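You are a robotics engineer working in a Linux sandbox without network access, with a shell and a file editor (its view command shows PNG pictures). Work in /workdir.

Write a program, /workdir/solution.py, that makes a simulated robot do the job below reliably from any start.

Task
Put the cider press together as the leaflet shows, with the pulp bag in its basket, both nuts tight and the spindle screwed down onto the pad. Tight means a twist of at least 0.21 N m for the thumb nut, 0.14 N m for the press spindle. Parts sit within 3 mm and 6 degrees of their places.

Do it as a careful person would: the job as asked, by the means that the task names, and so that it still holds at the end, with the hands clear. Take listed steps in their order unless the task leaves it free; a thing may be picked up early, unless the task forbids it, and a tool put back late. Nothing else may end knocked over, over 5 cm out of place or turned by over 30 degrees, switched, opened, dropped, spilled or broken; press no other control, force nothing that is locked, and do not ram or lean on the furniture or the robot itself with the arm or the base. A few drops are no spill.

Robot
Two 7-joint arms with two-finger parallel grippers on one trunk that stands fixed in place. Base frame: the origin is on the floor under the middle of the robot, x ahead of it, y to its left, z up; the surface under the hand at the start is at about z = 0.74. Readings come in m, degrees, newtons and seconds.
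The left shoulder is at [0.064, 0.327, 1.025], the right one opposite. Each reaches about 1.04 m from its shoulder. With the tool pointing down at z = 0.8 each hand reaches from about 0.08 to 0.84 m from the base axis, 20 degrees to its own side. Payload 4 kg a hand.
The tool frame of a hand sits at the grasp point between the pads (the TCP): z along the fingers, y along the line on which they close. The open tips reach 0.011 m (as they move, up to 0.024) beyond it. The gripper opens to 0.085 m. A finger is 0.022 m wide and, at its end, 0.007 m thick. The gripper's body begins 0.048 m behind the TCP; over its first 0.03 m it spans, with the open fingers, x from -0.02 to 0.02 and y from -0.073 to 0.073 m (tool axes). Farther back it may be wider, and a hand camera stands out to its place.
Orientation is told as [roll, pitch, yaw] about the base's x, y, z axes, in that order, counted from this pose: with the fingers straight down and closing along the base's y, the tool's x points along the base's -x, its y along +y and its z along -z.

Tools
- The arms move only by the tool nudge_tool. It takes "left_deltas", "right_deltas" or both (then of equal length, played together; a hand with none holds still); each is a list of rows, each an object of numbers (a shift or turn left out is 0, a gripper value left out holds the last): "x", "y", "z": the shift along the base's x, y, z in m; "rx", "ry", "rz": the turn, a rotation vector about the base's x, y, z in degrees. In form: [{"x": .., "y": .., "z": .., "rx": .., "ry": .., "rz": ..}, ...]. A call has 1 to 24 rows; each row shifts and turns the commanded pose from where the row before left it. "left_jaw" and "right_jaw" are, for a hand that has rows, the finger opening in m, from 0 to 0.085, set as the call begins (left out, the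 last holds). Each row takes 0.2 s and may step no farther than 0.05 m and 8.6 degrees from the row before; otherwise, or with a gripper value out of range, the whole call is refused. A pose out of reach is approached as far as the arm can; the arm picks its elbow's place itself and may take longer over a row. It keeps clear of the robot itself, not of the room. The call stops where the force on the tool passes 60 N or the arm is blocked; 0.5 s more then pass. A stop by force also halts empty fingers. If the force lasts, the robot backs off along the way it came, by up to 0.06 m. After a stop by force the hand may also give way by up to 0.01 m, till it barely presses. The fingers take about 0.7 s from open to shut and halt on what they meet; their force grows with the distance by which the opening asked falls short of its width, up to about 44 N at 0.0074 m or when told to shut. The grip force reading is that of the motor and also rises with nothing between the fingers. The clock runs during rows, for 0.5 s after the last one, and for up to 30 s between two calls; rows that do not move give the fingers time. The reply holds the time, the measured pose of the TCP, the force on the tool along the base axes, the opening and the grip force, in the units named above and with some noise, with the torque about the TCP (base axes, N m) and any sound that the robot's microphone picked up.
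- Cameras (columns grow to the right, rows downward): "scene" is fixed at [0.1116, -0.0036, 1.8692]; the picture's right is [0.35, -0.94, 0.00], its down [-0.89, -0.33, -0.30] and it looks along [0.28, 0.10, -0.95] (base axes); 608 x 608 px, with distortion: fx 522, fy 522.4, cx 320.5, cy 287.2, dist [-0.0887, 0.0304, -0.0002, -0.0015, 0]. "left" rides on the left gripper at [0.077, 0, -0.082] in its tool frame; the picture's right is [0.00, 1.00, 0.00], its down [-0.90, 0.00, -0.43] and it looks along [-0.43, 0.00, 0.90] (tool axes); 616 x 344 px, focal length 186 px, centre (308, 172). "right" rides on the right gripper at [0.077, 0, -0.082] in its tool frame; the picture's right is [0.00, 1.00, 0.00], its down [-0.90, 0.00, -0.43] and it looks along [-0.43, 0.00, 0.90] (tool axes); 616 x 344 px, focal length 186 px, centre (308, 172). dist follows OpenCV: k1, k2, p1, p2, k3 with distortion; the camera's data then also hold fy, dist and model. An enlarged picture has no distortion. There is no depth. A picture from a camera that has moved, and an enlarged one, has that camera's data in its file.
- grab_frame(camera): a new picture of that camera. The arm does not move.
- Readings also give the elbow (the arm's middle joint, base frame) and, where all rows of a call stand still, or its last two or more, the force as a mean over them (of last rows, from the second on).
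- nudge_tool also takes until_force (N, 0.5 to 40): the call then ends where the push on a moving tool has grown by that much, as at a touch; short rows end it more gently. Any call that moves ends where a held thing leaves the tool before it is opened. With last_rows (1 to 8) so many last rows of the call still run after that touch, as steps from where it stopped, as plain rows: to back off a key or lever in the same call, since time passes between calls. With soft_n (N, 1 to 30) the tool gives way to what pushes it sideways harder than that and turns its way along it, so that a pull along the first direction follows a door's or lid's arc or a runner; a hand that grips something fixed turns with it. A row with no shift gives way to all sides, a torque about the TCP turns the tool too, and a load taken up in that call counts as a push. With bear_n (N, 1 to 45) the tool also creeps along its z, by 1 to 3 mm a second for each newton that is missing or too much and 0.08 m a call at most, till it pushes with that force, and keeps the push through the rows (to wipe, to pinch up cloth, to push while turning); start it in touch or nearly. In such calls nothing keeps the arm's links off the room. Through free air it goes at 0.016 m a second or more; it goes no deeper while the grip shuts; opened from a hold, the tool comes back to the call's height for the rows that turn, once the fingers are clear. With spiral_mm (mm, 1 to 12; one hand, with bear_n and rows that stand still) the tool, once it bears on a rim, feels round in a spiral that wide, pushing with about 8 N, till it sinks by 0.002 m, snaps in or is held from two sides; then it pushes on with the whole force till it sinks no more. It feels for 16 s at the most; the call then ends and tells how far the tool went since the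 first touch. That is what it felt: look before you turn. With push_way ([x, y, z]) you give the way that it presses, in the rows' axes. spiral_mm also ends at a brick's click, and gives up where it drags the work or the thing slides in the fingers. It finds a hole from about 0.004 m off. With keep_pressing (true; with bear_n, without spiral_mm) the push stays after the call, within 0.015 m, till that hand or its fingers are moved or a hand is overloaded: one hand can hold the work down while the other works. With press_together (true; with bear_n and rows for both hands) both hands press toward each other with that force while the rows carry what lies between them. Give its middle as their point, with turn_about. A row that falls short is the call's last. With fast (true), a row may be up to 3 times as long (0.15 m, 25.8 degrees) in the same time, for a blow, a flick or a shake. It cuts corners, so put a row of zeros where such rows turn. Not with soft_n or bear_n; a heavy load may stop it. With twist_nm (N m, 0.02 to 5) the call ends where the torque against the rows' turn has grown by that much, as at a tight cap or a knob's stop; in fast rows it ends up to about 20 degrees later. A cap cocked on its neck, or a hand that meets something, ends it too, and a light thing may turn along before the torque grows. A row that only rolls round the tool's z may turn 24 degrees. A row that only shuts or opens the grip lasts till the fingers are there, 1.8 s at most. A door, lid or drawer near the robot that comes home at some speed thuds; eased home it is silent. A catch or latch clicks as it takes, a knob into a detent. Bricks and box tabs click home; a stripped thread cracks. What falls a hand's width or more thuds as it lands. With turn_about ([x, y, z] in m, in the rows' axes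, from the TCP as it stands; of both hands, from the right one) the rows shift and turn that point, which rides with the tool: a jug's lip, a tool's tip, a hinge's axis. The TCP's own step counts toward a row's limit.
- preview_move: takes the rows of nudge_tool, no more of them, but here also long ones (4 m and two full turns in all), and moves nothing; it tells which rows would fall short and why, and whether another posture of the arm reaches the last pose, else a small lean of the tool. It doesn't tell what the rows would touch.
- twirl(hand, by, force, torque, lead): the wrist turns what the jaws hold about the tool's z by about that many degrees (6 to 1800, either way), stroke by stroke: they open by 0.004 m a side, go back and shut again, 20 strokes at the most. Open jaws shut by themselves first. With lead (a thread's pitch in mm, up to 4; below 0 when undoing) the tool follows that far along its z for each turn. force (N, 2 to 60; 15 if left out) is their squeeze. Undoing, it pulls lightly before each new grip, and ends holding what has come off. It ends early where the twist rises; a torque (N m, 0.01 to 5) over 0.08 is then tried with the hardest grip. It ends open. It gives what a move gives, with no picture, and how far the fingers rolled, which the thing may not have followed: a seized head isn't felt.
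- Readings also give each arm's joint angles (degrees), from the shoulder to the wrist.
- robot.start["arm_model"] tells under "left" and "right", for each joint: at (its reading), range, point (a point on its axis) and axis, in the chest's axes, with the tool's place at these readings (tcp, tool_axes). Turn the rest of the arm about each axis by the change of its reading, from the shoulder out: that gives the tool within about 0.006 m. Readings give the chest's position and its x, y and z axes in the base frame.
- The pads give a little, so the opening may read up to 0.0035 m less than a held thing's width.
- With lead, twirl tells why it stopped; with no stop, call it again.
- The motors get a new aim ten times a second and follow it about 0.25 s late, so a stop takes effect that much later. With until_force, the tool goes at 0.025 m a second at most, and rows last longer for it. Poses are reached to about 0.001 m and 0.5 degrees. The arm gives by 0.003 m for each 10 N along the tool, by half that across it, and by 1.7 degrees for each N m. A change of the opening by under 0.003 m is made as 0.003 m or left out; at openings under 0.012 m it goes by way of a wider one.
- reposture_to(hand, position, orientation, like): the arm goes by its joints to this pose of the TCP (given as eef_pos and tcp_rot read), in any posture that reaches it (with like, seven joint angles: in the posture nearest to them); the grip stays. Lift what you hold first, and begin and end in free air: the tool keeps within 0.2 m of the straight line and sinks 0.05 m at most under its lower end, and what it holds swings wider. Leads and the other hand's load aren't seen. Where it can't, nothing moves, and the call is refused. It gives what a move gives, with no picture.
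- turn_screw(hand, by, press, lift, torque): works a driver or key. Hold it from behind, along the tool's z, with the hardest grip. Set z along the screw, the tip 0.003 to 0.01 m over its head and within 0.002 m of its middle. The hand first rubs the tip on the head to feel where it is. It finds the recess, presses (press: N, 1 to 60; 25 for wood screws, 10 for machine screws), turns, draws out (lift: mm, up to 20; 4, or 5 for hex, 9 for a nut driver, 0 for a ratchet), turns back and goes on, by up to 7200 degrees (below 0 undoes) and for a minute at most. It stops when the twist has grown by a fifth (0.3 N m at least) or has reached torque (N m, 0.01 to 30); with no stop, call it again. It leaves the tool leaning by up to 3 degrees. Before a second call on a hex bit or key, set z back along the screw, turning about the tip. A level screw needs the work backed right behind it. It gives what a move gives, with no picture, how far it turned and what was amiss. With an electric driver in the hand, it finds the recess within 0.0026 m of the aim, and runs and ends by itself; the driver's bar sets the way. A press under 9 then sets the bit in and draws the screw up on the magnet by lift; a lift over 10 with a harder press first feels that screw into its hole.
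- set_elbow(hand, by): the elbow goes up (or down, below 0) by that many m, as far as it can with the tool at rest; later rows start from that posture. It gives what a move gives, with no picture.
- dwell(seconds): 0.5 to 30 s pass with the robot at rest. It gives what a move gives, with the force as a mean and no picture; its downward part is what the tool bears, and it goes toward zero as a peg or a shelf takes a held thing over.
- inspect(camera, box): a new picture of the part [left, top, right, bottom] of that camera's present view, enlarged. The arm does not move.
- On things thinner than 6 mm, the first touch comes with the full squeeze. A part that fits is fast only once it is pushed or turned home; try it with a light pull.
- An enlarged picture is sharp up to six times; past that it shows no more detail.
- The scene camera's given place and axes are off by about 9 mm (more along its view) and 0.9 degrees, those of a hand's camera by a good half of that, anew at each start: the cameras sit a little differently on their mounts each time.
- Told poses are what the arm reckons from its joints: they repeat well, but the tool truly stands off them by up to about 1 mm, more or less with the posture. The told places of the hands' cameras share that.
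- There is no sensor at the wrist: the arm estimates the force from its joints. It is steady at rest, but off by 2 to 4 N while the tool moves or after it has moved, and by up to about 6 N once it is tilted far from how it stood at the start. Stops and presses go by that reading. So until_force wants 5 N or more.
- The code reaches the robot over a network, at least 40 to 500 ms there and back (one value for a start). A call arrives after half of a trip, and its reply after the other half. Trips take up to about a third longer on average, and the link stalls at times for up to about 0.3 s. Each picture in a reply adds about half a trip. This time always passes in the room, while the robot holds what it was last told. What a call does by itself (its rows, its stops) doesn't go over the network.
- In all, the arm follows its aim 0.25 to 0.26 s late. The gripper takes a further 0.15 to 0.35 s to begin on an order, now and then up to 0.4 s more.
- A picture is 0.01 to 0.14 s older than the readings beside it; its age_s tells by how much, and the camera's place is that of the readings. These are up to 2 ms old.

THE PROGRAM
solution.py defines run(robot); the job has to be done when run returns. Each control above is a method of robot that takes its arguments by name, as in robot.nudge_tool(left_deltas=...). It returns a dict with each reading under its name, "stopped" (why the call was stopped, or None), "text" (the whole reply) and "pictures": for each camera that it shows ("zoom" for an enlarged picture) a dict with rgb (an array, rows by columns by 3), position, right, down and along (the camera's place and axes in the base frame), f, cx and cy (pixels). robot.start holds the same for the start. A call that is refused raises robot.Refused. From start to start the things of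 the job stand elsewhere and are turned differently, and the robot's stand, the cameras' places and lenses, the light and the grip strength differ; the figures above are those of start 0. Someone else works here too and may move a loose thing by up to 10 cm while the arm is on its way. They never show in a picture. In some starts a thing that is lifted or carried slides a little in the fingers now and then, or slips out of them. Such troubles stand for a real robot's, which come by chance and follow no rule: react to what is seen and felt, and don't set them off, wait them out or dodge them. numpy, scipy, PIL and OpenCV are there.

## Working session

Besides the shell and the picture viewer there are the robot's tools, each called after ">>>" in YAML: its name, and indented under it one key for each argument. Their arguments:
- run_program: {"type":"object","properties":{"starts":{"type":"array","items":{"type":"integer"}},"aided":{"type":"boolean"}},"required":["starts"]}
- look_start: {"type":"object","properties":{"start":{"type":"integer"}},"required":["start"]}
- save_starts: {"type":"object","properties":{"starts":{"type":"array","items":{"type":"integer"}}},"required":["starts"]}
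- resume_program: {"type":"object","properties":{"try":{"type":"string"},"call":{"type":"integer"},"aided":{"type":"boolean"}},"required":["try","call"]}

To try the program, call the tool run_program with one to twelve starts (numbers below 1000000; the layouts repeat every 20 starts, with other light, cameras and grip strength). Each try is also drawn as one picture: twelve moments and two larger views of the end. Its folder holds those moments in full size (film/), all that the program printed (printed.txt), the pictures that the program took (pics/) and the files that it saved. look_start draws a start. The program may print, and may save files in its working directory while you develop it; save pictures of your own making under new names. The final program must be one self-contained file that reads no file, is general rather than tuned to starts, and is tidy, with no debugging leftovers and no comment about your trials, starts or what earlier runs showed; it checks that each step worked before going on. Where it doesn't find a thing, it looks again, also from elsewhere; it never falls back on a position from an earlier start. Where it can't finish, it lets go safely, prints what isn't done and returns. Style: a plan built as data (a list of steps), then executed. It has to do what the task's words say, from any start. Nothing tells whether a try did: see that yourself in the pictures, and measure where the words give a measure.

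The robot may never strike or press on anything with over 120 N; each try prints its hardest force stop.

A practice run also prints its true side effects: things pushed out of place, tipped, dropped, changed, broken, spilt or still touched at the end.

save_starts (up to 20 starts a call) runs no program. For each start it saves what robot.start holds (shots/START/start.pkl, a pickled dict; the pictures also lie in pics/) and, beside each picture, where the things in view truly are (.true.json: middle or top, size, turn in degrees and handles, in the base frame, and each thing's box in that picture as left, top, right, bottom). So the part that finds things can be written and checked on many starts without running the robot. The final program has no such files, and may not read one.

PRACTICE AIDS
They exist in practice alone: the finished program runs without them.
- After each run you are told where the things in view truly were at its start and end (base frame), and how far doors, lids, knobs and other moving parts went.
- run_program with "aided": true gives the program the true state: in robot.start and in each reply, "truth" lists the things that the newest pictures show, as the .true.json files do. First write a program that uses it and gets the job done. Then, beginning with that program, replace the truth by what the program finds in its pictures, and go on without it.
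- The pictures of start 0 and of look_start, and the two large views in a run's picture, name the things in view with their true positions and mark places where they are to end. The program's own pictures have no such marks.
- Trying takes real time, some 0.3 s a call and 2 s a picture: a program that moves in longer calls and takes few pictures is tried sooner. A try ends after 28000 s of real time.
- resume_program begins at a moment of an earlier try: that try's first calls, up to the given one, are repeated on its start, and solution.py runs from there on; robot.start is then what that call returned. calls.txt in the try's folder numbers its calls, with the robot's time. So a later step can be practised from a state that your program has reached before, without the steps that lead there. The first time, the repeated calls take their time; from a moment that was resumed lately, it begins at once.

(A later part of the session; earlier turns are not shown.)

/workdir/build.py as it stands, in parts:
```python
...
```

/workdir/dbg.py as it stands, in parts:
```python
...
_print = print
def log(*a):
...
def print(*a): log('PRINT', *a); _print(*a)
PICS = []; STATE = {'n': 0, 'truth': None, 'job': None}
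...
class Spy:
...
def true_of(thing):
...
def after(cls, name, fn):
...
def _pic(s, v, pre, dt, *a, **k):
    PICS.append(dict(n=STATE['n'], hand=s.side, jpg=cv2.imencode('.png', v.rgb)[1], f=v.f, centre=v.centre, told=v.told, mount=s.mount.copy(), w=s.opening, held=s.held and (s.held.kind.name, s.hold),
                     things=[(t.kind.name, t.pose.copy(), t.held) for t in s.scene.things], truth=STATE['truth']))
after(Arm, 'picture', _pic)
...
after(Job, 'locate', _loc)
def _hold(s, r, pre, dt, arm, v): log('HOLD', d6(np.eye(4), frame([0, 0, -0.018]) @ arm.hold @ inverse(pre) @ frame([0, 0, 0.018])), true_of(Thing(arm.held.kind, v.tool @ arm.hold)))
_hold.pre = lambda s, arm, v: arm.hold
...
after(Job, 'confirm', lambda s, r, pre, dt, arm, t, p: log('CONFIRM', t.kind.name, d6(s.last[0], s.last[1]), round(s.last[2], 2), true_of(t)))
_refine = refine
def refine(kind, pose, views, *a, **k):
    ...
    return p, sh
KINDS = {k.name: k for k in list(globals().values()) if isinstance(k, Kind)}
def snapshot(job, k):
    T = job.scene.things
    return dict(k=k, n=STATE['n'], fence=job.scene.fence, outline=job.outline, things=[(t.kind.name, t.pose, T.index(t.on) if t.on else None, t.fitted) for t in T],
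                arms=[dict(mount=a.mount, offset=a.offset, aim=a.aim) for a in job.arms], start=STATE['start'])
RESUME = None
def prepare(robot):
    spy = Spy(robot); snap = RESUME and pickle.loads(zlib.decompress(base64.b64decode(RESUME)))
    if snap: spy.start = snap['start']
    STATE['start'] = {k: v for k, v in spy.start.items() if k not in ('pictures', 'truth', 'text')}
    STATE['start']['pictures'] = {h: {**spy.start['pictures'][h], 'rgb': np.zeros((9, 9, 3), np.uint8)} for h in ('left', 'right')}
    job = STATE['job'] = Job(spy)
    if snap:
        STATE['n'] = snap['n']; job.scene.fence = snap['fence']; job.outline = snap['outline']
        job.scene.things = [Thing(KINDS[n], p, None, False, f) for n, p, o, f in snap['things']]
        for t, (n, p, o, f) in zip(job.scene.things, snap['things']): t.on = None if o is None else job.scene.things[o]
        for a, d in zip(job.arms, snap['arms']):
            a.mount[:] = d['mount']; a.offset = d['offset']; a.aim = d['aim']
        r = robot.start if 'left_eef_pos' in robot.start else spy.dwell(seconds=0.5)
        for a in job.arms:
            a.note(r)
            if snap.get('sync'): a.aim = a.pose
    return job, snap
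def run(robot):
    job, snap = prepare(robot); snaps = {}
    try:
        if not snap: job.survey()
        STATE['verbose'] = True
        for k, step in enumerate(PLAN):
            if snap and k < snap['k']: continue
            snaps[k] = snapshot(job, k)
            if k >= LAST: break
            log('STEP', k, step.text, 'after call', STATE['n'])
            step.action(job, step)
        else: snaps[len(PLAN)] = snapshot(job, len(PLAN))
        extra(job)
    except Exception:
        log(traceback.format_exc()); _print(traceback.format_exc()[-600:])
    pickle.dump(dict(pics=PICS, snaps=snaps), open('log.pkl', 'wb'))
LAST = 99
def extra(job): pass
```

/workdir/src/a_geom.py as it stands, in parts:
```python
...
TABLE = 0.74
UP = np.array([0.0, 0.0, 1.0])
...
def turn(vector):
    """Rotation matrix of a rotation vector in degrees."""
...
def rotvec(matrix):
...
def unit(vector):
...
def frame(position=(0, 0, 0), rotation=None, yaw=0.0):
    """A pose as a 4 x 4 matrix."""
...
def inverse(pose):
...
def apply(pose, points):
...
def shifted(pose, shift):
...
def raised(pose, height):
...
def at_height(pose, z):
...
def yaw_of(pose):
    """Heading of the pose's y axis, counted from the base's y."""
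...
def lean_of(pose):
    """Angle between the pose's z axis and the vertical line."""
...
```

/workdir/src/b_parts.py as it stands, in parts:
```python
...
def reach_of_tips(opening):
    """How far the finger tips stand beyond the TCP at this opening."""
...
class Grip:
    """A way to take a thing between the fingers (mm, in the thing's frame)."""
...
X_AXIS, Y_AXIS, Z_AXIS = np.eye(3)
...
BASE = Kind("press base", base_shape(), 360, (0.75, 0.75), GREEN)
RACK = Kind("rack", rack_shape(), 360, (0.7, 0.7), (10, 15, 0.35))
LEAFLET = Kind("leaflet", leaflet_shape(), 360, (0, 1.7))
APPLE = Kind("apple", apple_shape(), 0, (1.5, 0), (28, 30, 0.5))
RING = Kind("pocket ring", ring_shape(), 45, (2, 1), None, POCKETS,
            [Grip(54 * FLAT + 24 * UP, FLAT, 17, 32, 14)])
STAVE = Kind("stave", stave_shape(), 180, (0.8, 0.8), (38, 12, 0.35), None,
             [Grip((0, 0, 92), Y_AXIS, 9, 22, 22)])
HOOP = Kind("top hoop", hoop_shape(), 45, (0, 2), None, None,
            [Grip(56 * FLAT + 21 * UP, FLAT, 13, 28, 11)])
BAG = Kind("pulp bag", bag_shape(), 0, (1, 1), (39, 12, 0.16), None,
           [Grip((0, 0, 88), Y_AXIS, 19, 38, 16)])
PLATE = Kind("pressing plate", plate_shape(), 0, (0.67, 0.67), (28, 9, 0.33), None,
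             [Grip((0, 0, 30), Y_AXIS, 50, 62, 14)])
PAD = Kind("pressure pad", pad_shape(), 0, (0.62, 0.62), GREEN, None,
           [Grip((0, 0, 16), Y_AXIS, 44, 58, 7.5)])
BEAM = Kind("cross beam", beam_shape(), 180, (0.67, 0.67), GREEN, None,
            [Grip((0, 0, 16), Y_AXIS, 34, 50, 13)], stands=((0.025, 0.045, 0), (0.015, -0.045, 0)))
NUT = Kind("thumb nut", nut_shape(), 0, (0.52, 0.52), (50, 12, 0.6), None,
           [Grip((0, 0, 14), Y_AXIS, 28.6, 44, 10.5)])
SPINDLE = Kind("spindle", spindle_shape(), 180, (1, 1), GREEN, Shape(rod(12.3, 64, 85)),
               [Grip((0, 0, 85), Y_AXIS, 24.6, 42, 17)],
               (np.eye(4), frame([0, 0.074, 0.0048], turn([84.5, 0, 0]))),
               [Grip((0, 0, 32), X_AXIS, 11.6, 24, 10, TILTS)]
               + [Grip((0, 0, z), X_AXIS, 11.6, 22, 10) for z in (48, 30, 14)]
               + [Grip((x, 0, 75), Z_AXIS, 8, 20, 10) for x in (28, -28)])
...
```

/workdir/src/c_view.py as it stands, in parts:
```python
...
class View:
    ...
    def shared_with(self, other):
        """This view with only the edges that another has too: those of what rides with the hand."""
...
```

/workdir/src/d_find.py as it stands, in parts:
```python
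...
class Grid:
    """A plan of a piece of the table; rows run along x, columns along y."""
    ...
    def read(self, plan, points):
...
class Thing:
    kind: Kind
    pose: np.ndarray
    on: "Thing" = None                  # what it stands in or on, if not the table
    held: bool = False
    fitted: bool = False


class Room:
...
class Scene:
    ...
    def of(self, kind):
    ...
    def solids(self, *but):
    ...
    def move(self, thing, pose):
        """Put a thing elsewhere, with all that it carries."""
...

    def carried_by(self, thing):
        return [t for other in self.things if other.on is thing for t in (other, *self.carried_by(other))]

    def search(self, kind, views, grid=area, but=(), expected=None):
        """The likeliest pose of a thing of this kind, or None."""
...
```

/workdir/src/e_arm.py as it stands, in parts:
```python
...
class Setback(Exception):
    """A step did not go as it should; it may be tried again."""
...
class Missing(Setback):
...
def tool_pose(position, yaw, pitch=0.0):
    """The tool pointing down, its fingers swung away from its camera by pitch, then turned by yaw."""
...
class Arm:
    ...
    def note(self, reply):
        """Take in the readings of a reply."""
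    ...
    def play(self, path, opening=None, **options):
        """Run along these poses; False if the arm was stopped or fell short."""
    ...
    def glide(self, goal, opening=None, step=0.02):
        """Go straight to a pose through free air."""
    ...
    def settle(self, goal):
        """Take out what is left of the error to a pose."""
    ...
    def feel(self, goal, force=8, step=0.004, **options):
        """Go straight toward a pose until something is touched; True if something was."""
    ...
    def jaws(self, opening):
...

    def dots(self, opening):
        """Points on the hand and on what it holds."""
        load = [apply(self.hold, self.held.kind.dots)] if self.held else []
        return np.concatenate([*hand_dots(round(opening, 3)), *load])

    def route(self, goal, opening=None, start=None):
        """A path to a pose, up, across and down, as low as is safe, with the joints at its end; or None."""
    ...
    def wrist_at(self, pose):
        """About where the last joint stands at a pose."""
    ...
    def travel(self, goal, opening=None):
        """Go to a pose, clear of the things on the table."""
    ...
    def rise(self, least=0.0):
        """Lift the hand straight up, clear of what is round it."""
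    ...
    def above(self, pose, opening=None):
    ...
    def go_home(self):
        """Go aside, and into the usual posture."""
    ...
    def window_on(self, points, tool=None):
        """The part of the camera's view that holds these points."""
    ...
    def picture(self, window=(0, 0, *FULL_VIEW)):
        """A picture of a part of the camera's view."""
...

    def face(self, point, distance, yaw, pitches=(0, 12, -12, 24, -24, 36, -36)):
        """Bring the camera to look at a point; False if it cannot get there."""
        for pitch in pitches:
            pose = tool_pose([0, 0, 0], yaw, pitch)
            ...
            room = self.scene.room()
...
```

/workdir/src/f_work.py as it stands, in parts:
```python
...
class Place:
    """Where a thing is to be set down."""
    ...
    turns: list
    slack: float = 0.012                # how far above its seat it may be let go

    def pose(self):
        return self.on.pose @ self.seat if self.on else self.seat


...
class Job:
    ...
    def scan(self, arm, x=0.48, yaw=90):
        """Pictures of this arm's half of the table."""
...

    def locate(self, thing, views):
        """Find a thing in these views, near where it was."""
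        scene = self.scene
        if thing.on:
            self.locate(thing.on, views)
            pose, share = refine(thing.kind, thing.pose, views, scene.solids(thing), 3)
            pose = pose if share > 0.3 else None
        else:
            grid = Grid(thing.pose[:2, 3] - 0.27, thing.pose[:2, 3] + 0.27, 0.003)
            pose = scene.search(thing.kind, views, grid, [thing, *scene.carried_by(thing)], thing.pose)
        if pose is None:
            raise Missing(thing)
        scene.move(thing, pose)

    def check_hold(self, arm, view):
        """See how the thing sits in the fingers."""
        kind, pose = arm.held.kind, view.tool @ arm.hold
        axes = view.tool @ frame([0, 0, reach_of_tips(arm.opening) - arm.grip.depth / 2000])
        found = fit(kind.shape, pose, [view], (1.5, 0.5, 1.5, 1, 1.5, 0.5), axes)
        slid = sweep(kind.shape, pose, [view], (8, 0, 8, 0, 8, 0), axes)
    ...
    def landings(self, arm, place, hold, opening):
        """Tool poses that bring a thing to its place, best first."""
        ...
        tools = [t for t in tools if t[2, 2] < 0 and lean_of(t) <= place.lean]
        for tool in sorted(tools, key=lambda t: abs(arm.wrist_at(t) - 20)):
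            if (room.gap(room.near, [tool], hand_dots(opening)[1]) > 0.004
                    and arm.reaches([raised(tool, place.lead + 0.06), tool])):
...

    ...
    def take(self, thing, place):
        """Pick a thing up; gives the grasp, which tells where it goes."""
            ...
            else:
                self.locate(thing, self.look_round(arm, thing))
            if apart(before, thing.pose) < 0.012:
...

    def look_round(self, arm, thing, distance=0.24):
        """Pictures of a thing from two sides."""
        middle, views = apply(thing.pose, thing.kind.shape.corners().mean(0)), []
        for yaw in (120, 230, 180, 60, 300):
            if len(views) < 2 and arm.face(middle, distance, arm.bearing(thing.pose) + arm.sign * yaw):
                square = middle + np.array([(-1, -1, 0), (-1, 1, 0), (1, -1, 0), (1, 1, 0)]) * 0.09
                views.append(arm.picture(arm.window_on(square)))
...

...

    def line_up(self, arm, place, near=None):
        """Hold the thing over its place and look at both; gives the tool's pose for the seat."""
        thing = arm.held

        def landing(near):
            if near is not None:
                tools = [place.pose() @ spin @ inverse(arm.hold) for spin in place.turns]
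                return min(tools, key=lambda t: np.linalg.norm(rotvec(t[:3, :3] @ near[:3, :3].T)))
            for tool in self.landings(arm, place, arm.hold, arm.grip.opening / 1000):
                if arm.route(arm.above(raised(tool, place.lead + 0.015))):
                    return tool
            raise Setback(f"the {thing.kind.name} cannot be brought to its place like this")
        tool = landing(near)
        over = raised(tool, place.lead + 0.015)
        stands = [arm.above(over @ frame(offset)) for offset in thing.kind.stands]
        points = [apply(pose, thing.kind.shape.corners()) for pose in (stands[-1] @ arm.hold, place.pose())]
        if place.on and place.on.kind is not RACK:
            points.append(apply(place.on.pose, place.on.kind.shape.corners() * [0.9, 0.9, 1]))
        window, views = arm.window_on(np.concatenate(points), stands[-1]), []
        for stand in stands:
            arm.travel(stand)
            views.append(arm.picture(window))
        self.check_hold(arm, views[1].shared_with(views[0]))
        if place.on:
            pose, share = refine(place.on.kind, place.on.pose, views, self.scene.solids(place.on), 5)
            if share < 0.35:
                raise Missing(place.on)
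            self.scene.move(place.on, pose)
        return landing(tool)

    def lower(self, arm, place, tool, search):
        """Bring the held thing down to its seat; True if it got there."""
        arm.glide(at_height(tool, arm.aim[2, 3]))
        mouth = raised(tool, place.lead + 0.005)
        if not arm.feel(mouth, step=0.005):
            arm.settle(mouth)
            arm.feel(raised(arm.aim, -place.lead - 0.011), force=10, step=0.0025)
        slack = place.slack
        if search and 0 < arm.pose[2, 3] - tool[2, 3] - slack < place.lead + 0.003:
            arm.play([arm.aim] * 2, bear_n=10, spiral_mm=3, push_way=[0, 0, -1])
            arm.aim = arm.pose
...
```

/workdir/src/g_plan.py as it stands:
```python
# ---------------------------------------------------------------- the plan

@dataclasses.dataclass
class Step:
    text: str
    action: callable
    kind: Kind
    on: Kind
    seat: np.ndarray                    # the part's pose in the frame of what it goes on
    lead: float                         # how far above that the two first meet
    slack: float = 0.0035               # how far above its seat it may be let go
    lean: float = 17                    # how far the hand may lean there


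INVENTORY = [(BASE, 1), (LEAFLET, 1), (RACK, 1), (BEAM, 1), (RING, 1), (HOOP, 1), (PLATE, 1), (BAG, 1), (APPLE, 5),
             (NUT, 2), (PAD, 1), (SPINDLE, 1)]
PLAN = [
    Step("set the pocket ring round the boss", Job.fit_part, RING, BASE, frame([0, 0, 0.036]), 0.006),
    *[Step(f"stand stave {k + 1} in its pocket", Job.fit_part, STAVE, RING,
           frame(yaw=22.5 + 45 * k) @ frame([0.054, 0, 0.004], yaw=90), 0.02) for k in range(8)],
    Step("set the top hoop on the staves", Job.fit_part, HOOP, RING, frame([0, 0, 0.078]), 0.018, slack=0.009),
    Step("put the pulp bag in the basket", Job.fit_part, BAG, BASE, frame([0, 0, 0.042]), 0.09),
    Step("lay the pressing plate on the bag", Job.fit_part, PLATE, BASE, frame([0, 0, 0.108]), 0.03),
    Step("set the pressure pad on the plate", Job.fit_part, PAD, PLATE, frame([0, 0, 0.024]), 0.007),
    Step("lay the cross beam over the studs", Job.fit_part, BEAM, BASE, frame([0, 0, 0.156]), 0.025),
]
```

```bash
cd /workdir
cat tmp/x1.py tmp/x3.py; grep -n -E "bear|twirl|until_force=6" runs/01[3-9]_start4/log.txt | cut -c1-330 | head -30
```

```text
def nt(): log([(t['centre'], t['yaw'], t['tilt']) for t in STATE['truth'] if t['name'] == 'thumb nut'])
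def extra(job):
    nut = job.scene.of(NUT)[1]
    Job.check_hold = lambda *a: None
    place = Place(job.scene.of(BASE)[0], frame([-0.1183, 0, 0.172]), 0.010, 8, NUT.turns())
    arm = job.fetch(nut, place)
    place.turns = [min(NUT.turns(), key=lambda s: abs(arm.wrist_at(place.pose() @ s @ inverse(arm.hold)) + arm.sign * 140))]
    tool = job.line_up(arm, place)
    def pic():
        arm.picture(arm.window_on(apply(nut.pose, NUT.shape.corners() * 2))); nt()
    pic()
    job.lower(arm, place, tool, False)
    log('seat z', tool[2, 3]); pic()
    for k in range(4):
        axis = frame(nut.pose[:3, 3])
        path = [axis @ frame(yaw=-a) @ inverse(axis) @ arm.aim for a in np.arange(1, 10) * 8]
        arm.play(path, bear_n=5); pic()
    arm.aim = arm.pose
    arm.feel(raised(arm.aim, 0.006), force=6, step=0.001); pic()
    arm.held = None
    R = arm.robot
    for by, lead in ((360, 1.25), (360, 1.25), (720, 1.25), (720, 1.25)):
        r = R.twirl(hand=arm.side, by=by, force=15, torque=0.25, lead=lead)
        arm.note(r); arm.aim = arm.pose
        pic()
def st(): return [(t['centre'], t['yaw'], t['tilt']) for t in STATE['truth'] if t['name'] in ('press spindle', 'pressure pad', 'cross beam')]
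def extra(job):
    base = job.scene.of(BASE)[0]
    for n, x in zip(job.scene.of(NUT), (0.1183, -0.1183)): n.pose = base.pose @ frame([x, 0, 0.172])
    arm = job.arms[1]
    r = arm.robot.twirl(hand=arm.side, by=720, force=15, torque=0.36, lead=1.25)
    arm.note(r); arm.aim = arm.pose
    arm.rise(0.04)
    sp = job.scene.of(SPINDLE)[0]
    place = Place(job.scene.of(BEAM)[0], frame([0, 0, -0.008]), 0.024, 8, [frame(yaw=y) for y in range(0, 360, 15)])
    arm = job.fetch(sp, place)
    place.turns = [min(place.turns, key=lambda s: abs(arm.wrist_at(place.pose() @ s @ inverse(arm.hold)) + arm.sign * 140))]
    tool = job.line_up(arm, place)
    job.lower(arm, place, tool, False)
    def pic(): arm.picture(arm.window_on(apply(sp.pose, SPINDLE.shape.corners() * 1.2))); log(st())
    pic()
    for k in range(4):
        axis = frame(sp.pose[:3, 3])
        arm.play([axis @ frame(yaw=-a) @ inverse(axis) @ arm.aim for a in np.arange(1, 10) * 8], bear_n=5)
    arm.aim = arm.pose
    arm.feel(raised(arm.aim, 0.006), force=6, step=0.001); pic()
runs/013_start4/log.txt:29:#351 twirl r by=90 force=15 torque=0.25 lead=1.25 t=516.0 p=[517.6 -46.9 949.1] e=[0.2 -1.7 1. ][6.2 10.9 -89. ] F=[2 1 1] Tz=0.15 w=40.6 q=[32 30 5 84 -8 58 -56] STOP= fingers rolled: 90.0 | strokes: 2
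runs/013_start4/log.txt:32:#353 twirl r by=270 force=15 torque=0.25 lead=1.25 t=538.3 p=[521.7 -40.9 953.5] e=[4.1 6. 4.4][-3.4 -5.7 49.7] F=[1 1 -1] Tz=0.06 w=0.0 q=[25 32 -7 82 0 60 -12] STOP=the grip shut on nothing heard: thud | fingers rolled: 130.0 | strokes: 2 | stopped: the grip shut on nothing
runs/013_start4/log.txt:35:#355 twirl r by=360 force=15 torque=0.25 lead=1.25 t=540.5 p=[521.8 -40.9 953.5] e=[0.1 0. 0. ][0. 0. 0.] F=[1 1 -1] Tz=0.06 w=0.0 q=[25 32 -7 82 0 60 -12] STOP=the jaws are shut, and hold nothing fingers rolled: 0.0 | strokes: 0 | stopped: the jaws are shut, and hold nothing
runs/013_start4/log.txt:38:#357 twirl r by=360 force=15 torque=0.25 lead=1.25 t=542.7 p=[521.8 -40.9 953.5] e=[0. 0. 0.][0. 0. 0.] F=[1 1 -1] Tz=0.06 w=0.0 q=[25 32 -7 82 0 60 -12] STOP=the jaws are shut, and hold nothing fingers rolled: 0.0 | strokes: 0 | stopped: the jaws are shut, and hold nothing
runs/014_start4/log.txt:30:#351 nudge_ r deltas=9r[0.2,0.3,0.0,-0.0,-0.0,-72.0] bear_n=5 t=512.0 p=[514.7 -47.8 946.7] e=[0.5 0.2 -0.1][0. 0. 0.2] F=[0 -2 4] Tz=-0.09 w=26.9 q=[16 38 -28 75 18 71 62]
runs/014_start4/log.txt:33:#353 nudge_ r deltas=9r[0.5,0.6,0.0,-0.0,-0.0,-72.0] bear_n=5 t=514.6 p=[515.2 -48.4 946.2] e=[0.5 -1. -0.6][0.2 -0.1 0. ] F=[1 0 5] Tz=-0.01 w=26.9 q=[26 36 -10 76 6 69 -2]
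runs/014_start4/log.txt:36:#355 nudge_ r deltas=9r[1.3,-0.5,0.0,0.0,0.0,-72.0] bear_n=5 t=517.2 p=[515.2 -48.8 945.8] e=[-0.8 -0.9 -1. ][-0.1 -0.2 -0.1] F=[-1 1 4] Tz=0.04 w=26.9 q=[36 35 8 77 -5 68 -66]
runs/014_start4/log.txt:39:#357 nudge_ r deltas=9r[0.1,-1.5,0.0,0.0,-0.0,-72.0] bear_n=5 t=519.8 p=[514.5 -49. 945.5] e=[-1.6 0.4 -1.3][-0.1 -0.1 0.1] F=[-2 0 3] Tz=0.13 w=26.9 q=[46 36 26 77 -16 70 -129]
runs/014_start4/log.txt:42:#359 nudge_ r deltas=7r[0.0,0.0,6.0,0.0,0.0,0.0] until_force=6 t=522.2 p=[514.6 -49. 945.5] e=[0.1 0. -6. ][-0. 0.2 -0. ] F=[-1 -1 -1] Tz=0.11 w=26.9 q=[46 36 26 77 -16 70 -129] STOP=stopped in row 7 (right hand): felt
runs/014_start4/log.txt:45:#361 twirl r by=360 force=15 torque=0.25 lead=1.25 t=554.0 p=[514.8 -48.7 944.2] e=[0.2 0.3 -1.3][-0.3 0.2 -0.3] F=[-2 -1 0] Tz=0.07 w=40.6 q=[46 37 26 77 -15 71 -130] STOP= fingers rolled: 360.0 | strokes: 3
runs/014_start4/log.txt:48:#363 twirl r by=360 force=15 torque=0.25 lead=1.25 t=586.3 p=[514.9 -48.6 943.8] e=[0.1 0.1 -0.4][0.2 0.3 -0.3] F=[0 -1 0] Tz=0.02 w=40.6 q=[46 37 26 76 -16 71 -130] STOP= fingers rolled: 360.0 | strokes: 3
runs/014_start4/log.txt:51:#365 twirl r by=720 force=15 torque=0.25 lead=1.25 t=646.4 p=[515.1 -48.4 942. ] e=[0.2 0.2 -1.8][0.4 0.6 -0.4] F=[2 1 0] Tz=0.1 w=40.6 q=[45 37 25 76 -16 71 -130] STOP= fingers rolled: 720.0 | strokes: 5
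runs/014_start4/log.txt:54:#367 twirl r by=720 force=15 torque=0.25 lead=1.25 t=697.5 p=[515.3 -48.4 940.9] e=[0.2 0. -1.1][1.7 0.1 105.3] F=[3 0 1] Tz=-0.07 w=40.6 q=[31 36 0 75 0 70 -37] STOP=the twist at the wrist rose to the torque asked for fingers rolled: 423.0 | strokes: 5 | stopped: the twist at the wrist rose to the tor
runs/016_start4/log.txt:24:#386 nudge_ r deltas=24r[-0.3,-0.3,0.0,-0.0,0.0,-192.0] bear_n=5 t=727.8 p=[279.1 -42.2 945.9] e=[-0. 0.6 -3.1][-0.4 -0.1 -0.2] F=[-2 -2 5] Tz=-0.02 w=26.9 q=[41 15 -14 110 4 56 -55]
runs/016_start4/log.txt:25:#387 nudge_ r deltas=12r[0.0,0.3,0.0,0.0,0.0,-96.0] bear_n=5 t=730.9 p=[278.6 -42.6 945.6] e=[-0.6 -0.1 -3.4][0. 0.2 -0.3] F=[-1 0 4] Tz=0.24 w=26.9 q=[55 14 3 111 -1 55 -146]
runs/016_start4/log.txt:26:#388 nudge_ r deltas=7r[0.0,0.0,6.0,0.0,0.0,0.0] until_force=6 t=732.7 p=[278.6 -42.6 945.6] e=[0. 0. -6.][0.1 -0.1 -0. ] F=[0 0 0] Tz=0.19 w=26.9 q=[55 14 3 111 -1 55 -146] STOP=stopped in row 6 (right hand): felt
runs/016_start4/log.txt:27:#389 twirl r by=1800 force=15 torque=0.36 lead=1.25 t=792.1 p=[278.9 -42.2 943.8] e=[0.3 0.4 -1.8][-0.4 0.9 -10. ] F=[1 1 1] Tz=0.07 w=40.6 q=[57 14 6 110 -2 56 -155] STOP= fingers rolled: 730.0 | strokes: 5
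runs/016_start4/log.txt:28:#390 twirl r by=720 force=15 torque=0.36 lead=1.25 t=851.4 p=[278.8 -41.8 941.9] e=[-0.1 0.4 -1.9][0.3 -0.7 -0.4] F=[0 -2 1] Tz=-0.08 w=40.6 q=[57 14 6 111 -2 55 -156] STOP= fingers rolled: 720.0 | strokes: 5
runs/017_start4/log.txt:1:#391 twirl r by=720 force=15 torque=0.36 lead=1.25 t=903.7 p=[278.6 -42.6 940.9] e=[-0.2 -0.7 -1. ][-0.4 -0.4 149. ] F=[0 -1 1] Tz=-0.03 w=40.0 q=[35 16 -21 111 7 55 -16] STOP=the twist at the wrist rose to the torque asked for fingers rolled: 425.0 | strokes: 5 | stopped: the twist at the wrist rose to
runs/017_start4/log.txt:93:#460 nudge_ l deltas=9r[2.6,-2.2,0.0,-0.0,0.0,-72.0] bear_n=5 t=1007.1 p=[398.7 -47.2 998.6] e=[-1.4 1.4 -0.8][-0.1 -0.1 -0.1] F=[-3 0 4] Tz=0.15 w=25.0 q=[34 31 -23 75 10 76 -72]
runs/017_start4/log.txt:94:#461 nudge_ l deltas=9r[-3.4,-3.3,0.0,0.0,0.0,-72.0] bear_n=5 t=1009.6 p=[398. -48.6 997.8] e=[1.3 3.3 -1.6][-0.2 -0. 0.2] F=[1 1 3] Tz=0.14 w=25.0 q=[27 35 -38 74 21 79 -9]
runs/017_start4/log.txt:95:#462 nudge_ l deltas=9r[-5.3,3.6,0.0,0.0,-0.0,-72.0] bear_n=5 t=1012.1 p=[396.4 -48.2 997. ] e=[5. 0.1 -2.4][-0.4 -0.1 0.2] F=[9 -5 2] Tz=0.18 w=25.0 q=[21 39 -54 76 32 81 54]
runs/017_start4/log.txt:96:#463 nudge_ l deltas=9r[3.2,7.7,0.0,-0.0,-0.0,-72.0] bear_n=5 t=1014.5 p=[396. -46.3 996.2] e=[1.3 -5.7 -3.2][-0.9 -0.5 -0.2] F=[5 -15 2] Tz=0.01 w=25.0 q=[13 44 -71 79 43 83 118]
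runs/017_start4/log.txt:97:#464 nudge_ l deltas=7r[0.0,0.0,6.0,0.0,0.0,0.0] until_force=6 t=1015.5 p=[396. -46.7 996.2] e=[0. -0.4 -6. ][0. 0. 0.] F=[0 -1 -3] Tz=0.18 w=25.0 q=[13 44 -70 79 43 83 118] STOP=stopped in row 2 (left hand): felt
```

```bash
cd /workdir && cp -r src tmp/src_ctx3 && ./py - <<'EOF'
import re
def sub(path, old, new, count=1):
    s = open(path).read()
    assert old in s, (path, old)
    open(path, 'w').write(s.replace(old, new, count))
W = 'src/f_work.py'
sub(W, '''    slack: float = 0.012                # how far above its seat it may be let go

    def pose(self):''', '''    slack: float = 0.012                # how far above its seat it may be let go
    rigid: bool = True                  # whether what it goes on stands firm enough to be felt for
    stroke: float = 0                   # how far the wrist must be able to turn clockwise there

    def pose(self):''')
sub(W, '''        for tool in sorted(tools, key=lambda t: abs(arm.wrist_at(t) - 20)):
''', '''        wrist = -arm.sign * place.stroke / 2 if place.stroke else 20
        for tool in sorted(tools, key=lambda t: abs(arm.wrist_at(t) - wrist)):
''')
s = open(W).read()
s = s[:s.index('    def line_up(')]
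s += '''    def line_up(self, arm, place, near=None):
        """Hold the thing over its place and look at both; gives the tool's pose for the seat."""
        thing = arm.held

        def landing(near):
            if near is not None:
                tools = [place.pose() @ spin @ inverse(arm.hold) for spin in place.turns]
                return min(tools, key=lambda t: np.linalg.norm(rotvec(t[:3, :3] @ near[:3, :3].T)))
            for tool in self.landings(arm, place, arm.hold, arm.grip.opening / 1000):
                if arm.route(arm.above(raised(tool, place.lead + 0.015))):
                    return tool
            raise Setback(f"the {thing.kind.name} cannot be brought to its place like this")
        tool = landing(near)
        over = raised(tool, place.lead + 0.015)
        stands = [arm.above(over @ frame(offset)) for offset in thing.kind.stands]
        supports = self.scene.supports(place.on)
        points = [apply(place.pose(), thing.kind.shape.corners())]
        points += [apply(t.pose, t.kind.shape.corners() * [0.9, 0.9, 1]) for t in supports[-1:] if t.kind is not RACK]
        window, close_ups, views = arm.window_on(np.concatenate(points), stands[-1]), [], []
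        for stand in stands:
            arm.travel(stand)
            close_ups.append(arm.look_at_hold())
            views.append(arm.picture(window))
        self.check_hold(arm, close_ups[1].shared_with(close_ups[0]))
        for support in supports:
            self.relocate(support, views, 5)
        return landing(tool)

    def lower(self, arm, place, tool, search):
        """Bring the held thing down to its seat; True if it got there."""
        arm.glide(at_height(tool, arm.aim[2, 3]))
        mouth = raised(tool, place.lead + 0.005)
        if not arm.feel(mouth, step=0.005):
            arm.settle(mouth)
            arm.feel(raised(arm.aim, -place.lead - 0.011), force=10, step=0.0025)
        if search and 0 < arm.pose[2, 3] - tool[2, 3] - place.slack < place.lead + 0.003:
            arm.play([arm.aim] * 2, bear_n=10, spiral_mm=3, push_way=[0, 0, -1])
            arm.aim = arm.pose
        return arm.pose[2, 3] - tool[2, 3] < place.slack

    def catch_thread(self, arm, place):
        """Turn the held thing under a light push; True if it then holds against a pull."""
        thing = arm.held
        top = thing.kind.shape.high * UP
        axis, tops = frame(apply(thing.pose, top)), [apply(thing.pose, top)]
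        for _ in range(3):
            turns = np.linspace(0, -place.stroke / 3, 13)[1:]
            arm.play([axis @ frame(yaw=yaw) @ inverse(axis) @ arm.aim for yaw in turns], bear_n=5)
            arm.aim = at_height(arm.aim, arm.pose[2, 3])
            tops.append(apply(thing.pose, top))
        arm.glide(raised(arm.aim, 0.002))
        before = arm.pose[2, 3]
        if not arm.feel(raised(arm.aim, 0.008), force=7, step=0.001) or arm.pose[2, 3] - before > 0.003:
            return False
        thing.pose = frame(np.r_[np.mean(tops, 0)[:2], thing.pose[2, 3]], yaw=yaw_of(thing.pose))
        return True

    def let_go(self, arm, on=None):
        thing, arm.held = arm.held, None
        thing.held, thing.on, thing.arm = False, on, arm
        arm.jaws(arm.grip.opening / 1000)
        if lean_of(arm.aim) > 30:
            arm.glide(shifted(arm.aim, -0.04 * unit(arm.aim[:3, 2] * [1, 1, 0.3])), step=0.01)
        arm.rise(arm.grip.depth / 1000 + 0.035)

    def put(self, arm, place):
        """Set the held thing down at a place."""
        thing, tool = arm.held, None
        for attempt in range(3):
            tool = self.line_up(arm, place, tool)
            if self.lower(arm, place, tool, attempt > 0 and place.rigid) and (not place.stroke or self.catch_thread(arm, place)):
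                self.let_go(arm, place.on)
                return
            arm.rise(0.01)
        raise Setback(f"the {thing.kind.name} does not go into its place")

    def fetch(self, thing, place):
        """Get a thing into a hand in such a way that it can go to its place; gives that arm."""
        for arm in self.arms:
            if arm.held is thing:
                return arm
        for _ in range(4):
            grasp = self.take(thing, place)
            if grasp.place is place:
                return grasp.arm
            self.put(grasp.arm, grasp.place)
        raise Setback(f"the {thing.kind.name} cannot be taken the right way")

    def confirm(self, arm, thing, place):
        """See that a thing sits where it belongs."""
        view = arm.picture(arm.window_on(apply(thing.pose, thing.kind.shape.corners() * 1.2)))
        seat = min((place.pose() @ spin for spin in place.turns),
                   key=lambda pose: np.linalg.norm(pose[:3, :3] - thing.pose[:3, :3]))
        pose, share = refine(thing.kind, seat, [view], self.scene.solids(thing), 4)
        self.scene.move(thing, pose)
        self.last = (seat, pose, share)

    def touch_top(self, arm, thing):
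        """Feel with shut fingers how high a thing stands."""
        top = apply(thing.pose, thing.kind.shape.high * UP)
        tool = tool_pose(top + UP * reach_of_tips(0), yaw_of(arm.aim))
        arm.glide(at_height(tool, max(arm.aim[2, 3], tool[2, 3] + 0.012)))
        arm.jaws(0.0)
        if not arm.feel(raised(tool, -0.012), force=6, step=0.002):
            raise Missing(thing)
        thing.pose = raised(thing.pose, arm.pose[2, 3] - tool[2, 3])
        arm.glide(raised(arm.aim, 0.008))

    # ------------------------------------------------------------ the steps

    def place_for(self, target):
        turns = [frame(yaw=yaw) for yaw in range(0, 360, 15)] if target.thread else target.kind.turns()
        seat = raised(target.seat, target.thread.length) if target.thread else target.seat
        return Place(self.scene.of(target.on)[0], seat, target.lead, 8 if target.thread else 17, turns,
                     target.slack, target.rigid, 270 if target.thread else 0)

    def fit_part(self, target):
        """Bring a part to its place, or onto the start of its thread."""
        thing = next(t for t in self.scene.of(target.kind) if t.target is None)
        place = self.place_for(target)
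        arm = self.fetch(thing, place)
        self.put(arm, place)
        if not target.thread:
            self.confirm(arm, thing, place)
        thing.target = target

    def tighten(self, target):
        """Run a part down its thread till the twist rises, and feel that it is down."""
        thing, thread = next(t for t in self.scene.things if t.target is target), target.thread
        arm, grip, tight = thing.arm, thing.kind.grips[0], False
        seat = (thing.on.pose @ target.seat)[2, 3]
        for _ in range(8):
            self.touch_top(arm, thing)
            if tight and thing.pose[2, 3] - seat < 0.003:
                arm.rise(0.02)
                return
            top = apply(thing.pose, thing.kind.shape.high * UP)
            tool = tool_pose(top + UP * (reach_of_tips(grip.width / 1000) - thread.depth), yaw_of(arm.aim))
            arm.jaws(grip.opening / 1000)
            if arm.feel(tool):
                arm.rise(0.02)
                raise Setback(f"the fingers met something on their way to the {thing.kind.name}")
            arm.settle(tool)
            tight = arm.twirl(thread)
            thing.pose = raised(thing.pose, arm.pose[2, 3] - tool[2, 3])
            arm.glide(raised(arm.aim, thread.depth + 0.012))
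        raise Setback(f"the {thing.kind.name} does not come tight")

    def clear_hands(self):
        for arm in self.arms:
            arm.go_home()

    # ------------------------------------------------------------ setbacks

    def seek(self, thing):
        """Look for a lost thing: round where it was, then all over the table."""
        scene = self.scene
        arms = sorted((arm for arm in self.arms if not arm.held), key=lambda arm: np.linalg.norm(arm.shoulder - thing.pose[:3, 3]))
        but, pose = [thing, *scene.carried_by(thing)], None
        views = self.look_round(arms[0], thing, 0.36, 0.22)
        if views:
            pose = scene.search(thing.kind, views, Grid(thing.pose[:2, 3] - 0.3, thing.pose[:2, 3] + 0.3, 0.003), but)
        if pose is None:
            pose = scene.search(thing.kind, [view for arm in arms for view in self.scan(arm)], but=but)
        if pose is None:
            raise Setback(f"the {thing.kind.name} is not to be found")
        scene.move(thing, pose)
        thing.on = None

    def recover(self, setback):
        """Get back to a state from which a step can be tried again."""
        for arm in self.arms:
            arm.rise()
        if isinstance(setback, (Dropped, Missing)):
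            self.seek(self.scene.supports(setback.thing)[0])

    def perform(self, step):
        """Do a step, trying again after setbacks."""
        setback = None
        for _ in range(4):
            try:
                if setback:
                    self.recover(setback)
                return step.action(self, *step.details)
            except Setback as new:
                setback = new
                print(f"{step.text}: {setback}")
        raise setback
'''
open(W, 'w').write(s)
sub(W, '''    def locate(self, thing, views):
        """Find a thing in these views, near where it was."""
        scene = self.scene
        if thing.on:
            self.locate(thing.on, views)
            pose, share = refine(thing.kind, thing.pose, views, scene.solids(thing), 3)
            pose = pose if share > 0.3 else None
        else:
            grid = Grid(thing.pose[:2, 3] - 0.27, thing.pose[:2, 3] + 0.27, 0.003)
            pose = scene.search(thing.kind, views, grid, [thing, *scene.carried_by(thing)], thing.pose)
        if pose is None:
            raise Missing(thing)
        scene.move(thing, pose)
''', '''    def locate(self, thing, views):
        """Find a thing in these views, near where it was."""
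        scene = self.scene
        root, *others = scene.supports(thing)
        grid = Grid(root.pose[:2, 3] - 0.27, root.pose[:2, 3] + 0.27, 0.003)
        pose = scene.search(root.kind, views, grid, [root, *scene.carried_by(root)], root.pose)
        if pose is None:
            raise Missing(root)
        scene.move(root, pose)
        for other in others:
            self.relocate(other, views, 3)

    def relocate(self, thing, views, span):
        """Correct the pose of a thing that cannot be far off."""
        pose, share = refine(thing.kind, thing.pose, views, self.scene.solids(thing), span)
        if share < 0.3:
            raise Missing(thing)
        self.scene.move(thing, pose)
''')
sub(W, '''    def look_round(self, arm, thing, distance=0.24):
        """Pictures of a thing from two sides."""
        middle, views = apply(thing.pose, thing.kind.shape.corners().mean(0)), []
''', '''    def look_round(self, arm, thing, distance, radius):
        """Pictures of the table round a thing, from two sides."""
        middle, views = apply(thing.pose, thing.kind.shape.corners().mean(0)), []
        middle[2] = min(middle[2], TABLE + 0.05)
''')
sub(W, "(1, 1, 0)]) * 0.09", "(1, 1, 0)]) * radius")
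sub(W, "self.look_round(arm, thing))", "self.look_round(arm, thing, 0.24, 0.09))")
D = 'src/d_find.py'
sub(D, '''    held: bool = False
    fitted: bool = False
''', '''    held: bool = False
    arm: "Arm" = None                   # the arm that set it down last
    target: "Target" = None             # the place in the press that it has got
''')
sub(D, '''    def carried_by(self, thing):''', '''    def supports(self, thing):
        """What a thing stands on, from the table upward, and last the thing itself."""
        return [*self.supports(thing.on), thing] if thing else []

    def carried_by(self, thing):''')
A = 'src/e_arm.py'
sub(A, '''    def dots(self, opening):''', '''    def twirl(self, thread):
        """Turn what stands between the fingers down its thread; True if it came tight."""
        self.note(self.robot.twirl(hand=self.side, by=720, force=15, torque=thread.torque, lead=thread.pitch))
        self.aim = self.pose
        return "torque asked for" in (self.reply["stopped"] or "")

    def dots(self, opening):''')
sub(A, '''    def face(self, point,''', '''    def look_at_hold(self):
        """A close picture of what the hand holds, with room for it to have slid."""
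        corners = apply(self.held.pose, self.held.kind.shape.corners())
        return self.picture(self.window_on(np.concatenate([corners + shift for shift in (0.005, -0.005)])))

    def face(self, point,''')
sub('src/b_parts.py', "[Grip((0, 0, 85), Y_AXIS, 24.6, 42, 17)]", "[Grip((0, 0, 85), turn([0, 0, 20]) @ Y_AXIS, 24.6, 42, 17)]")
open('src/g_plan.py', 'w').write('''# ---------------------------------------------------------------- the plan

@dataclasses.dataclass
class Thread:
    pitch: float                        # mm
    length: float                       # how far above its seat the part begins to be screwed
    depth: float                        # how far the turning fingers reach down past the part's top
    torque: float


@dataclasses.dataclass(eq=False)
class Target:
    """A part's place in the press."""
    kind: Kind
    on: Kind
    seat: np.ndarray                    # the part's pose in the frame of what it goes on
    lead: float                         # how far above that the two first meet
    slack: float = 0.0035               # how far above its seat it may be let go
    rigid: bool = True
    thread: Thread = None


@dataclasses.dataclass
class Step:
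    text: str
    action: callable
    details: tuple = ()


def fitting(text, *target, **options):
    return [Step(text, Job.fit_part, (Target(*target, **options),))]


def screwing(name, *target, **options):
    details = (Target(*target, **options),)
    return [Step(f"start {name} on its thread", Job.fit_part, details), Step(f"tighten {name}", Job.tighten, details)]


INVENTORY = [(BASE, 1), (LEAFLET, 1), (RACK, 1), (BEAM, 1), (RING, 1), (HOOP, 1), (PLATE, 1), (BAG, 1), (APPLE, 5),
             (NUT, 2), (PAD, 1), (SPINDLE, 1)]
NUT_THREAD = Thread(1.25, 0.0075, 0.0105, 0.4)
SPINDLE_THREAD = Thread(4, 0.019, 0.0048, 0.3)
PLAN = [
    Step("find the parts", Job.survey),
    *fitting("set the pocket ring round the boss", RING, BASE, frame([0, 0, 0.036]), 0.006),
    *[step for k in range(8) for step in fitting(
        f"stand stave {k + 1} in its pocket", STAVE, RING, frame(yaw=22.5 + 45 * k) @ frame([0.054, 0, 0.004], yaw=90), 0.02)],
    *fitting("set the top hoop on the staves", HOOP, RING, frame([0, 0, 0.078]), 0.018, slack=0.009, rigid=False),
    *fitting("put the pulp bag in the basket", BAG, BASE, frame([0, 0, 0.042]), 0.09, rigid=False),
    *fitting("lay the pressing plate on the bag", PLATE, BASE, frame([0, 0, 0.108]), 0.03, rigid=False),
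    *fitting("set the pressure pad on the plate", PAD, PLATE, frame([0, 0, 0.024]), 0.007, rigid=False),
    *fitting("lay the cross beam over the studs", BEAM, BASE, frame([0, 0, 0.156]), 0.025),
    *screwing("the first thumb nut", NUT, BASE, frame([0.1183, 0, 0.172]), 0.003, slack=0.002, thread=NUT_THREAD),
    *screwing("the second thumb nut", NUT, BASE, frame([-0.1183, 0, 0.172]), 0.003, slack=0.002, thread=NUT_THREAD),
    *screwing("the spindle", SPINDLE, BEAM, frame([0, 0, -0.009]), 0.006, thread=SPINDLE_THREAD),
    Step("take the hands away", Job.clear_hands),
]
''')
open('src/z_main.py', 'w').write('''
def run(robot):
    job = Job(robot)
    for done, step in enumerate(PLAN):
        try:
            job.perform(step)
        except (Setback, robot.Refused) as reason:
            print(f"Stopped: {reason}. Not done: " + "; ".join(step.text for step in PLAN[done:]))
            return
    print("The press is put together.")
''')
# harness
s = open('dbg.py').read()
s = s[:s.index('KINDS = ')] + '''KINDS = {k.name: k for k in list(globals().values()) if isinstance(k, Kind)}
TARGETS = [s.details[0] if s.details else None for s in PLAN]
def snapshot(job, k):
    T = job.scene.things
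    return dict(k=k, n=STATE['n'], fence=job.scene.fence, outline=job.outline, start=STATE['start'],
                things=[(t.kind.name, t.pose, T.index(t.on) if t.on else None, TARGETS.index(t.target) if t.target else None, job.arms.index(t.arm) if t.arm else None) for t in T],
                arms=[dict(mount=a.mount.copy(), offset=a.offset, aim=a.aim) for a in job.arms])
RESUME = None; SNAPS = {}; LAST = 99
_init = Job.__init__
def _new_init(job, spy):
    snap = STATE['snap'] = RESUME and pickle.loads(zlib.decompress(base64.b64decode(RESUME)))
    now = spy.start
    if snap: spy.start = snap['start']
    STATE['start'] = {k: v for k, v in spy.start.items() if k not in ('pictures', 'truth', 'text')}
    STATE['start']['pictures'] = {h: {**spy.start['pictures'][h], 'rgb': np.zeros((9, 9, 3), np.uint8)} for h in ('left', 'right')}
    _init(job, spy); STATE['job'] = job
    if snap:
        STATE['n'] = snap['n']; job.scene.fence = snap['fence']; job.outline = snap['outline']
        job.scene.things = [Thing(KINDS[t[0]], t[1]) for t in snap['things']]
        for t, d in zip(job.scene.things, snap['things']):
            t.on = None if d[2] is None else job.scene.things[d[2]]
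            if len(d) == 4: t.target = TARGETS[1] if d[3] else None
            else: t.target = None if d[3] is None else TARGETS[d[3]]; t.arm = None if d[4] is None else job.arms[d[4]]
        if len(snap['things'][0]) == 4: snap['k'] += 1
        for a, d in zip(job.arms, snap['arms']):
            a.mount[:] = d['mount']; a.offset = d['offset']; a.aim = d['aim']
        r = now if 'left_eef_pos' in now else spy.dwell(seconds=0.5)
        for a in job.arms:
            a.note(r)
            if snap.get('sync'): a.aim = a.pose
Job.__init__ = _new_init
_perform = Job.perform
def _new_perform(job, step):
    k = [s is step for s in PLAN].index(True)
    if STATE['snap'] and k < STATE['snap']['k'] or k > LAST: return
    if k: SNAPS[k] = snapshot(job, k); STATE['verbose'] = True
    if k == LAST: return extra(job)
    log('STEP', k, step.text, 'after call', STATE['n'], 'cpu', round(_time.process_time()))
    _perform(job, step)
Job.perform = _new_perform
_run = run
def run(robot):
    try: _run(Spy(robot))
    except Exception:
        log(traceback.format_exc()); _print(traceback.format_exc()[-600:])
    pickle.dump(dict(pics=PICS, snaps=SNAPS), open('log.pkl', 'wb'))
def extra(job): pass
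'''
s = s.replace("true_of(Thing(arm.held.kind, v.tool @ arm.hold)))", "true_of(Thing(arm.held.kind, v.tool @ arm.hold)), 'PRIOR', true_of(Thing(arm.held.kind, v.tool @ pre)).split(' tilt')[0])")
s = s.replace("_refine = refine", """after(Job, 'catch_thread', lambda s, r, pre, dt, arm, p: log('THREAD', r, (1e3 * (arm.held.pose[:3, 3] - p.pose()[:3, 3])).round(1)))
after(Job, 'touch_top', lambda s, r, pre, dt, arm, t: log('TOUCH', round(1e3 * (t.pose[2, 3] - (t.on.pose @ t.target.seat)[2, 3]), 1)))
after(Job, 'seek', lambda s, r, pre, dt, t: log('SEEK', t.kind.name, t.pose[:3, 3].round(3), round(yaw_of(t.pose)), round(lean_of(t.pose)), true_of(t)))
_refine = refine""")
s = s.replace("t.pose.copy(), t.held) for t", "t.pose.copy(), t.held) for t")
open('dbg.py', 'w').write(s)
EOF
./build.py resume=runs/012_start4:14
```

```text
resume at call 330
```

>>> resume_program:
  try: "runs/012_start4"
  call: 330
  aided: true

```text
start 4: the program ran to its end; ended at 1287 s after 233 calls; force stops 0; side effects: none; picture: runs/022_start4/film.png
truly, at the start (base frame, m): press base middle [0.397, -0.035, 0.831], turned 179.0 degrees; pocket ring middle [0.341, 0.22, 0.752], turned -82.0 degrees; stave middle [0.475, 0.375, 0.792], turned -91.0 degrees; stave middle [0.474, 0.309, 0.792], turned -91.0 degrees; stave middle [0.474, 0.243, 0.792], turned -91.0 degrees; stave middle [0.473, 0.177, 0.792], turned -91.0 degrees; stave middle [0.52, 0.375, 0.792], turned -91.0 degrees; stave middle [0.519, 0.309, 0.792], turned -91.0 degrees; stave middle [0.519, 0.243, 0.792], turned -91.0 degrees; stave middle [0.518, 0.177, 0.792], turned -91.0 degrees; top hoop middle [0.388, -0.29, 0.75], turned 79.0 degrees; pulp bag middle [0.333, 0.401, 0.784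], turned -51.0 degrees; pressing plate middle [0.338, -0.518, 0.755], turned -56.0 degrees; pressure pad middle [0.639, -0.162, 0.748], turned 69.0 degrees; cross beam middle [0.529, -0.312, 0.748], turned -81.0 degrees; thumb nut middle [0.62, -0.306, 0.747], turned -24.0 degrees
truly, at the end (base frame, m): press base middle [0.397, -0.035, 0.831], turned 179.0 degrees; pocket ring middle [0.397, -0.046, 0.788], turned -91.0 degrees; stave middle [0.447, -0.026, 0.826], turned -69.0 degrees; stave middle [0.418, 0.004, 0.826], turned -24.0 degrees; stave middle [0.377, 0.005, 0.826], turned -159.0 degrees; stave middle [0.347, -0.024, 0.826], turned -114.0 degrees; stave middle [0.346, -0.065, 0.826], turned -68.0 degrees; stave middle [0.375, -0.095, 0.826], turned -24.0 degrees; stave middle [0.416, -0.095, 0.826], turned -159.0 degrees; stave middle [0.446, -0.067, 0.826], turned -113.0 degrees; top hoop middle [0.396, -0.046, 0.864], turned 134.0 degrees; pulp bag middle [0.396, -0.046, 0.826], turned -113.0 degrees; pressing plate middle [0.397, -0.048, 0.863], turned 17.0 degrees; pressure pad middle [0.396, -0.048, 0.88], turned 83.0 degrees; cross beam middle [0.397, -0.046, 0.904], turned 178.0 degrees; thumb nut middle [0.514, -0.049, 0.919], turned 88.0 degrees
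The press is put together.
```

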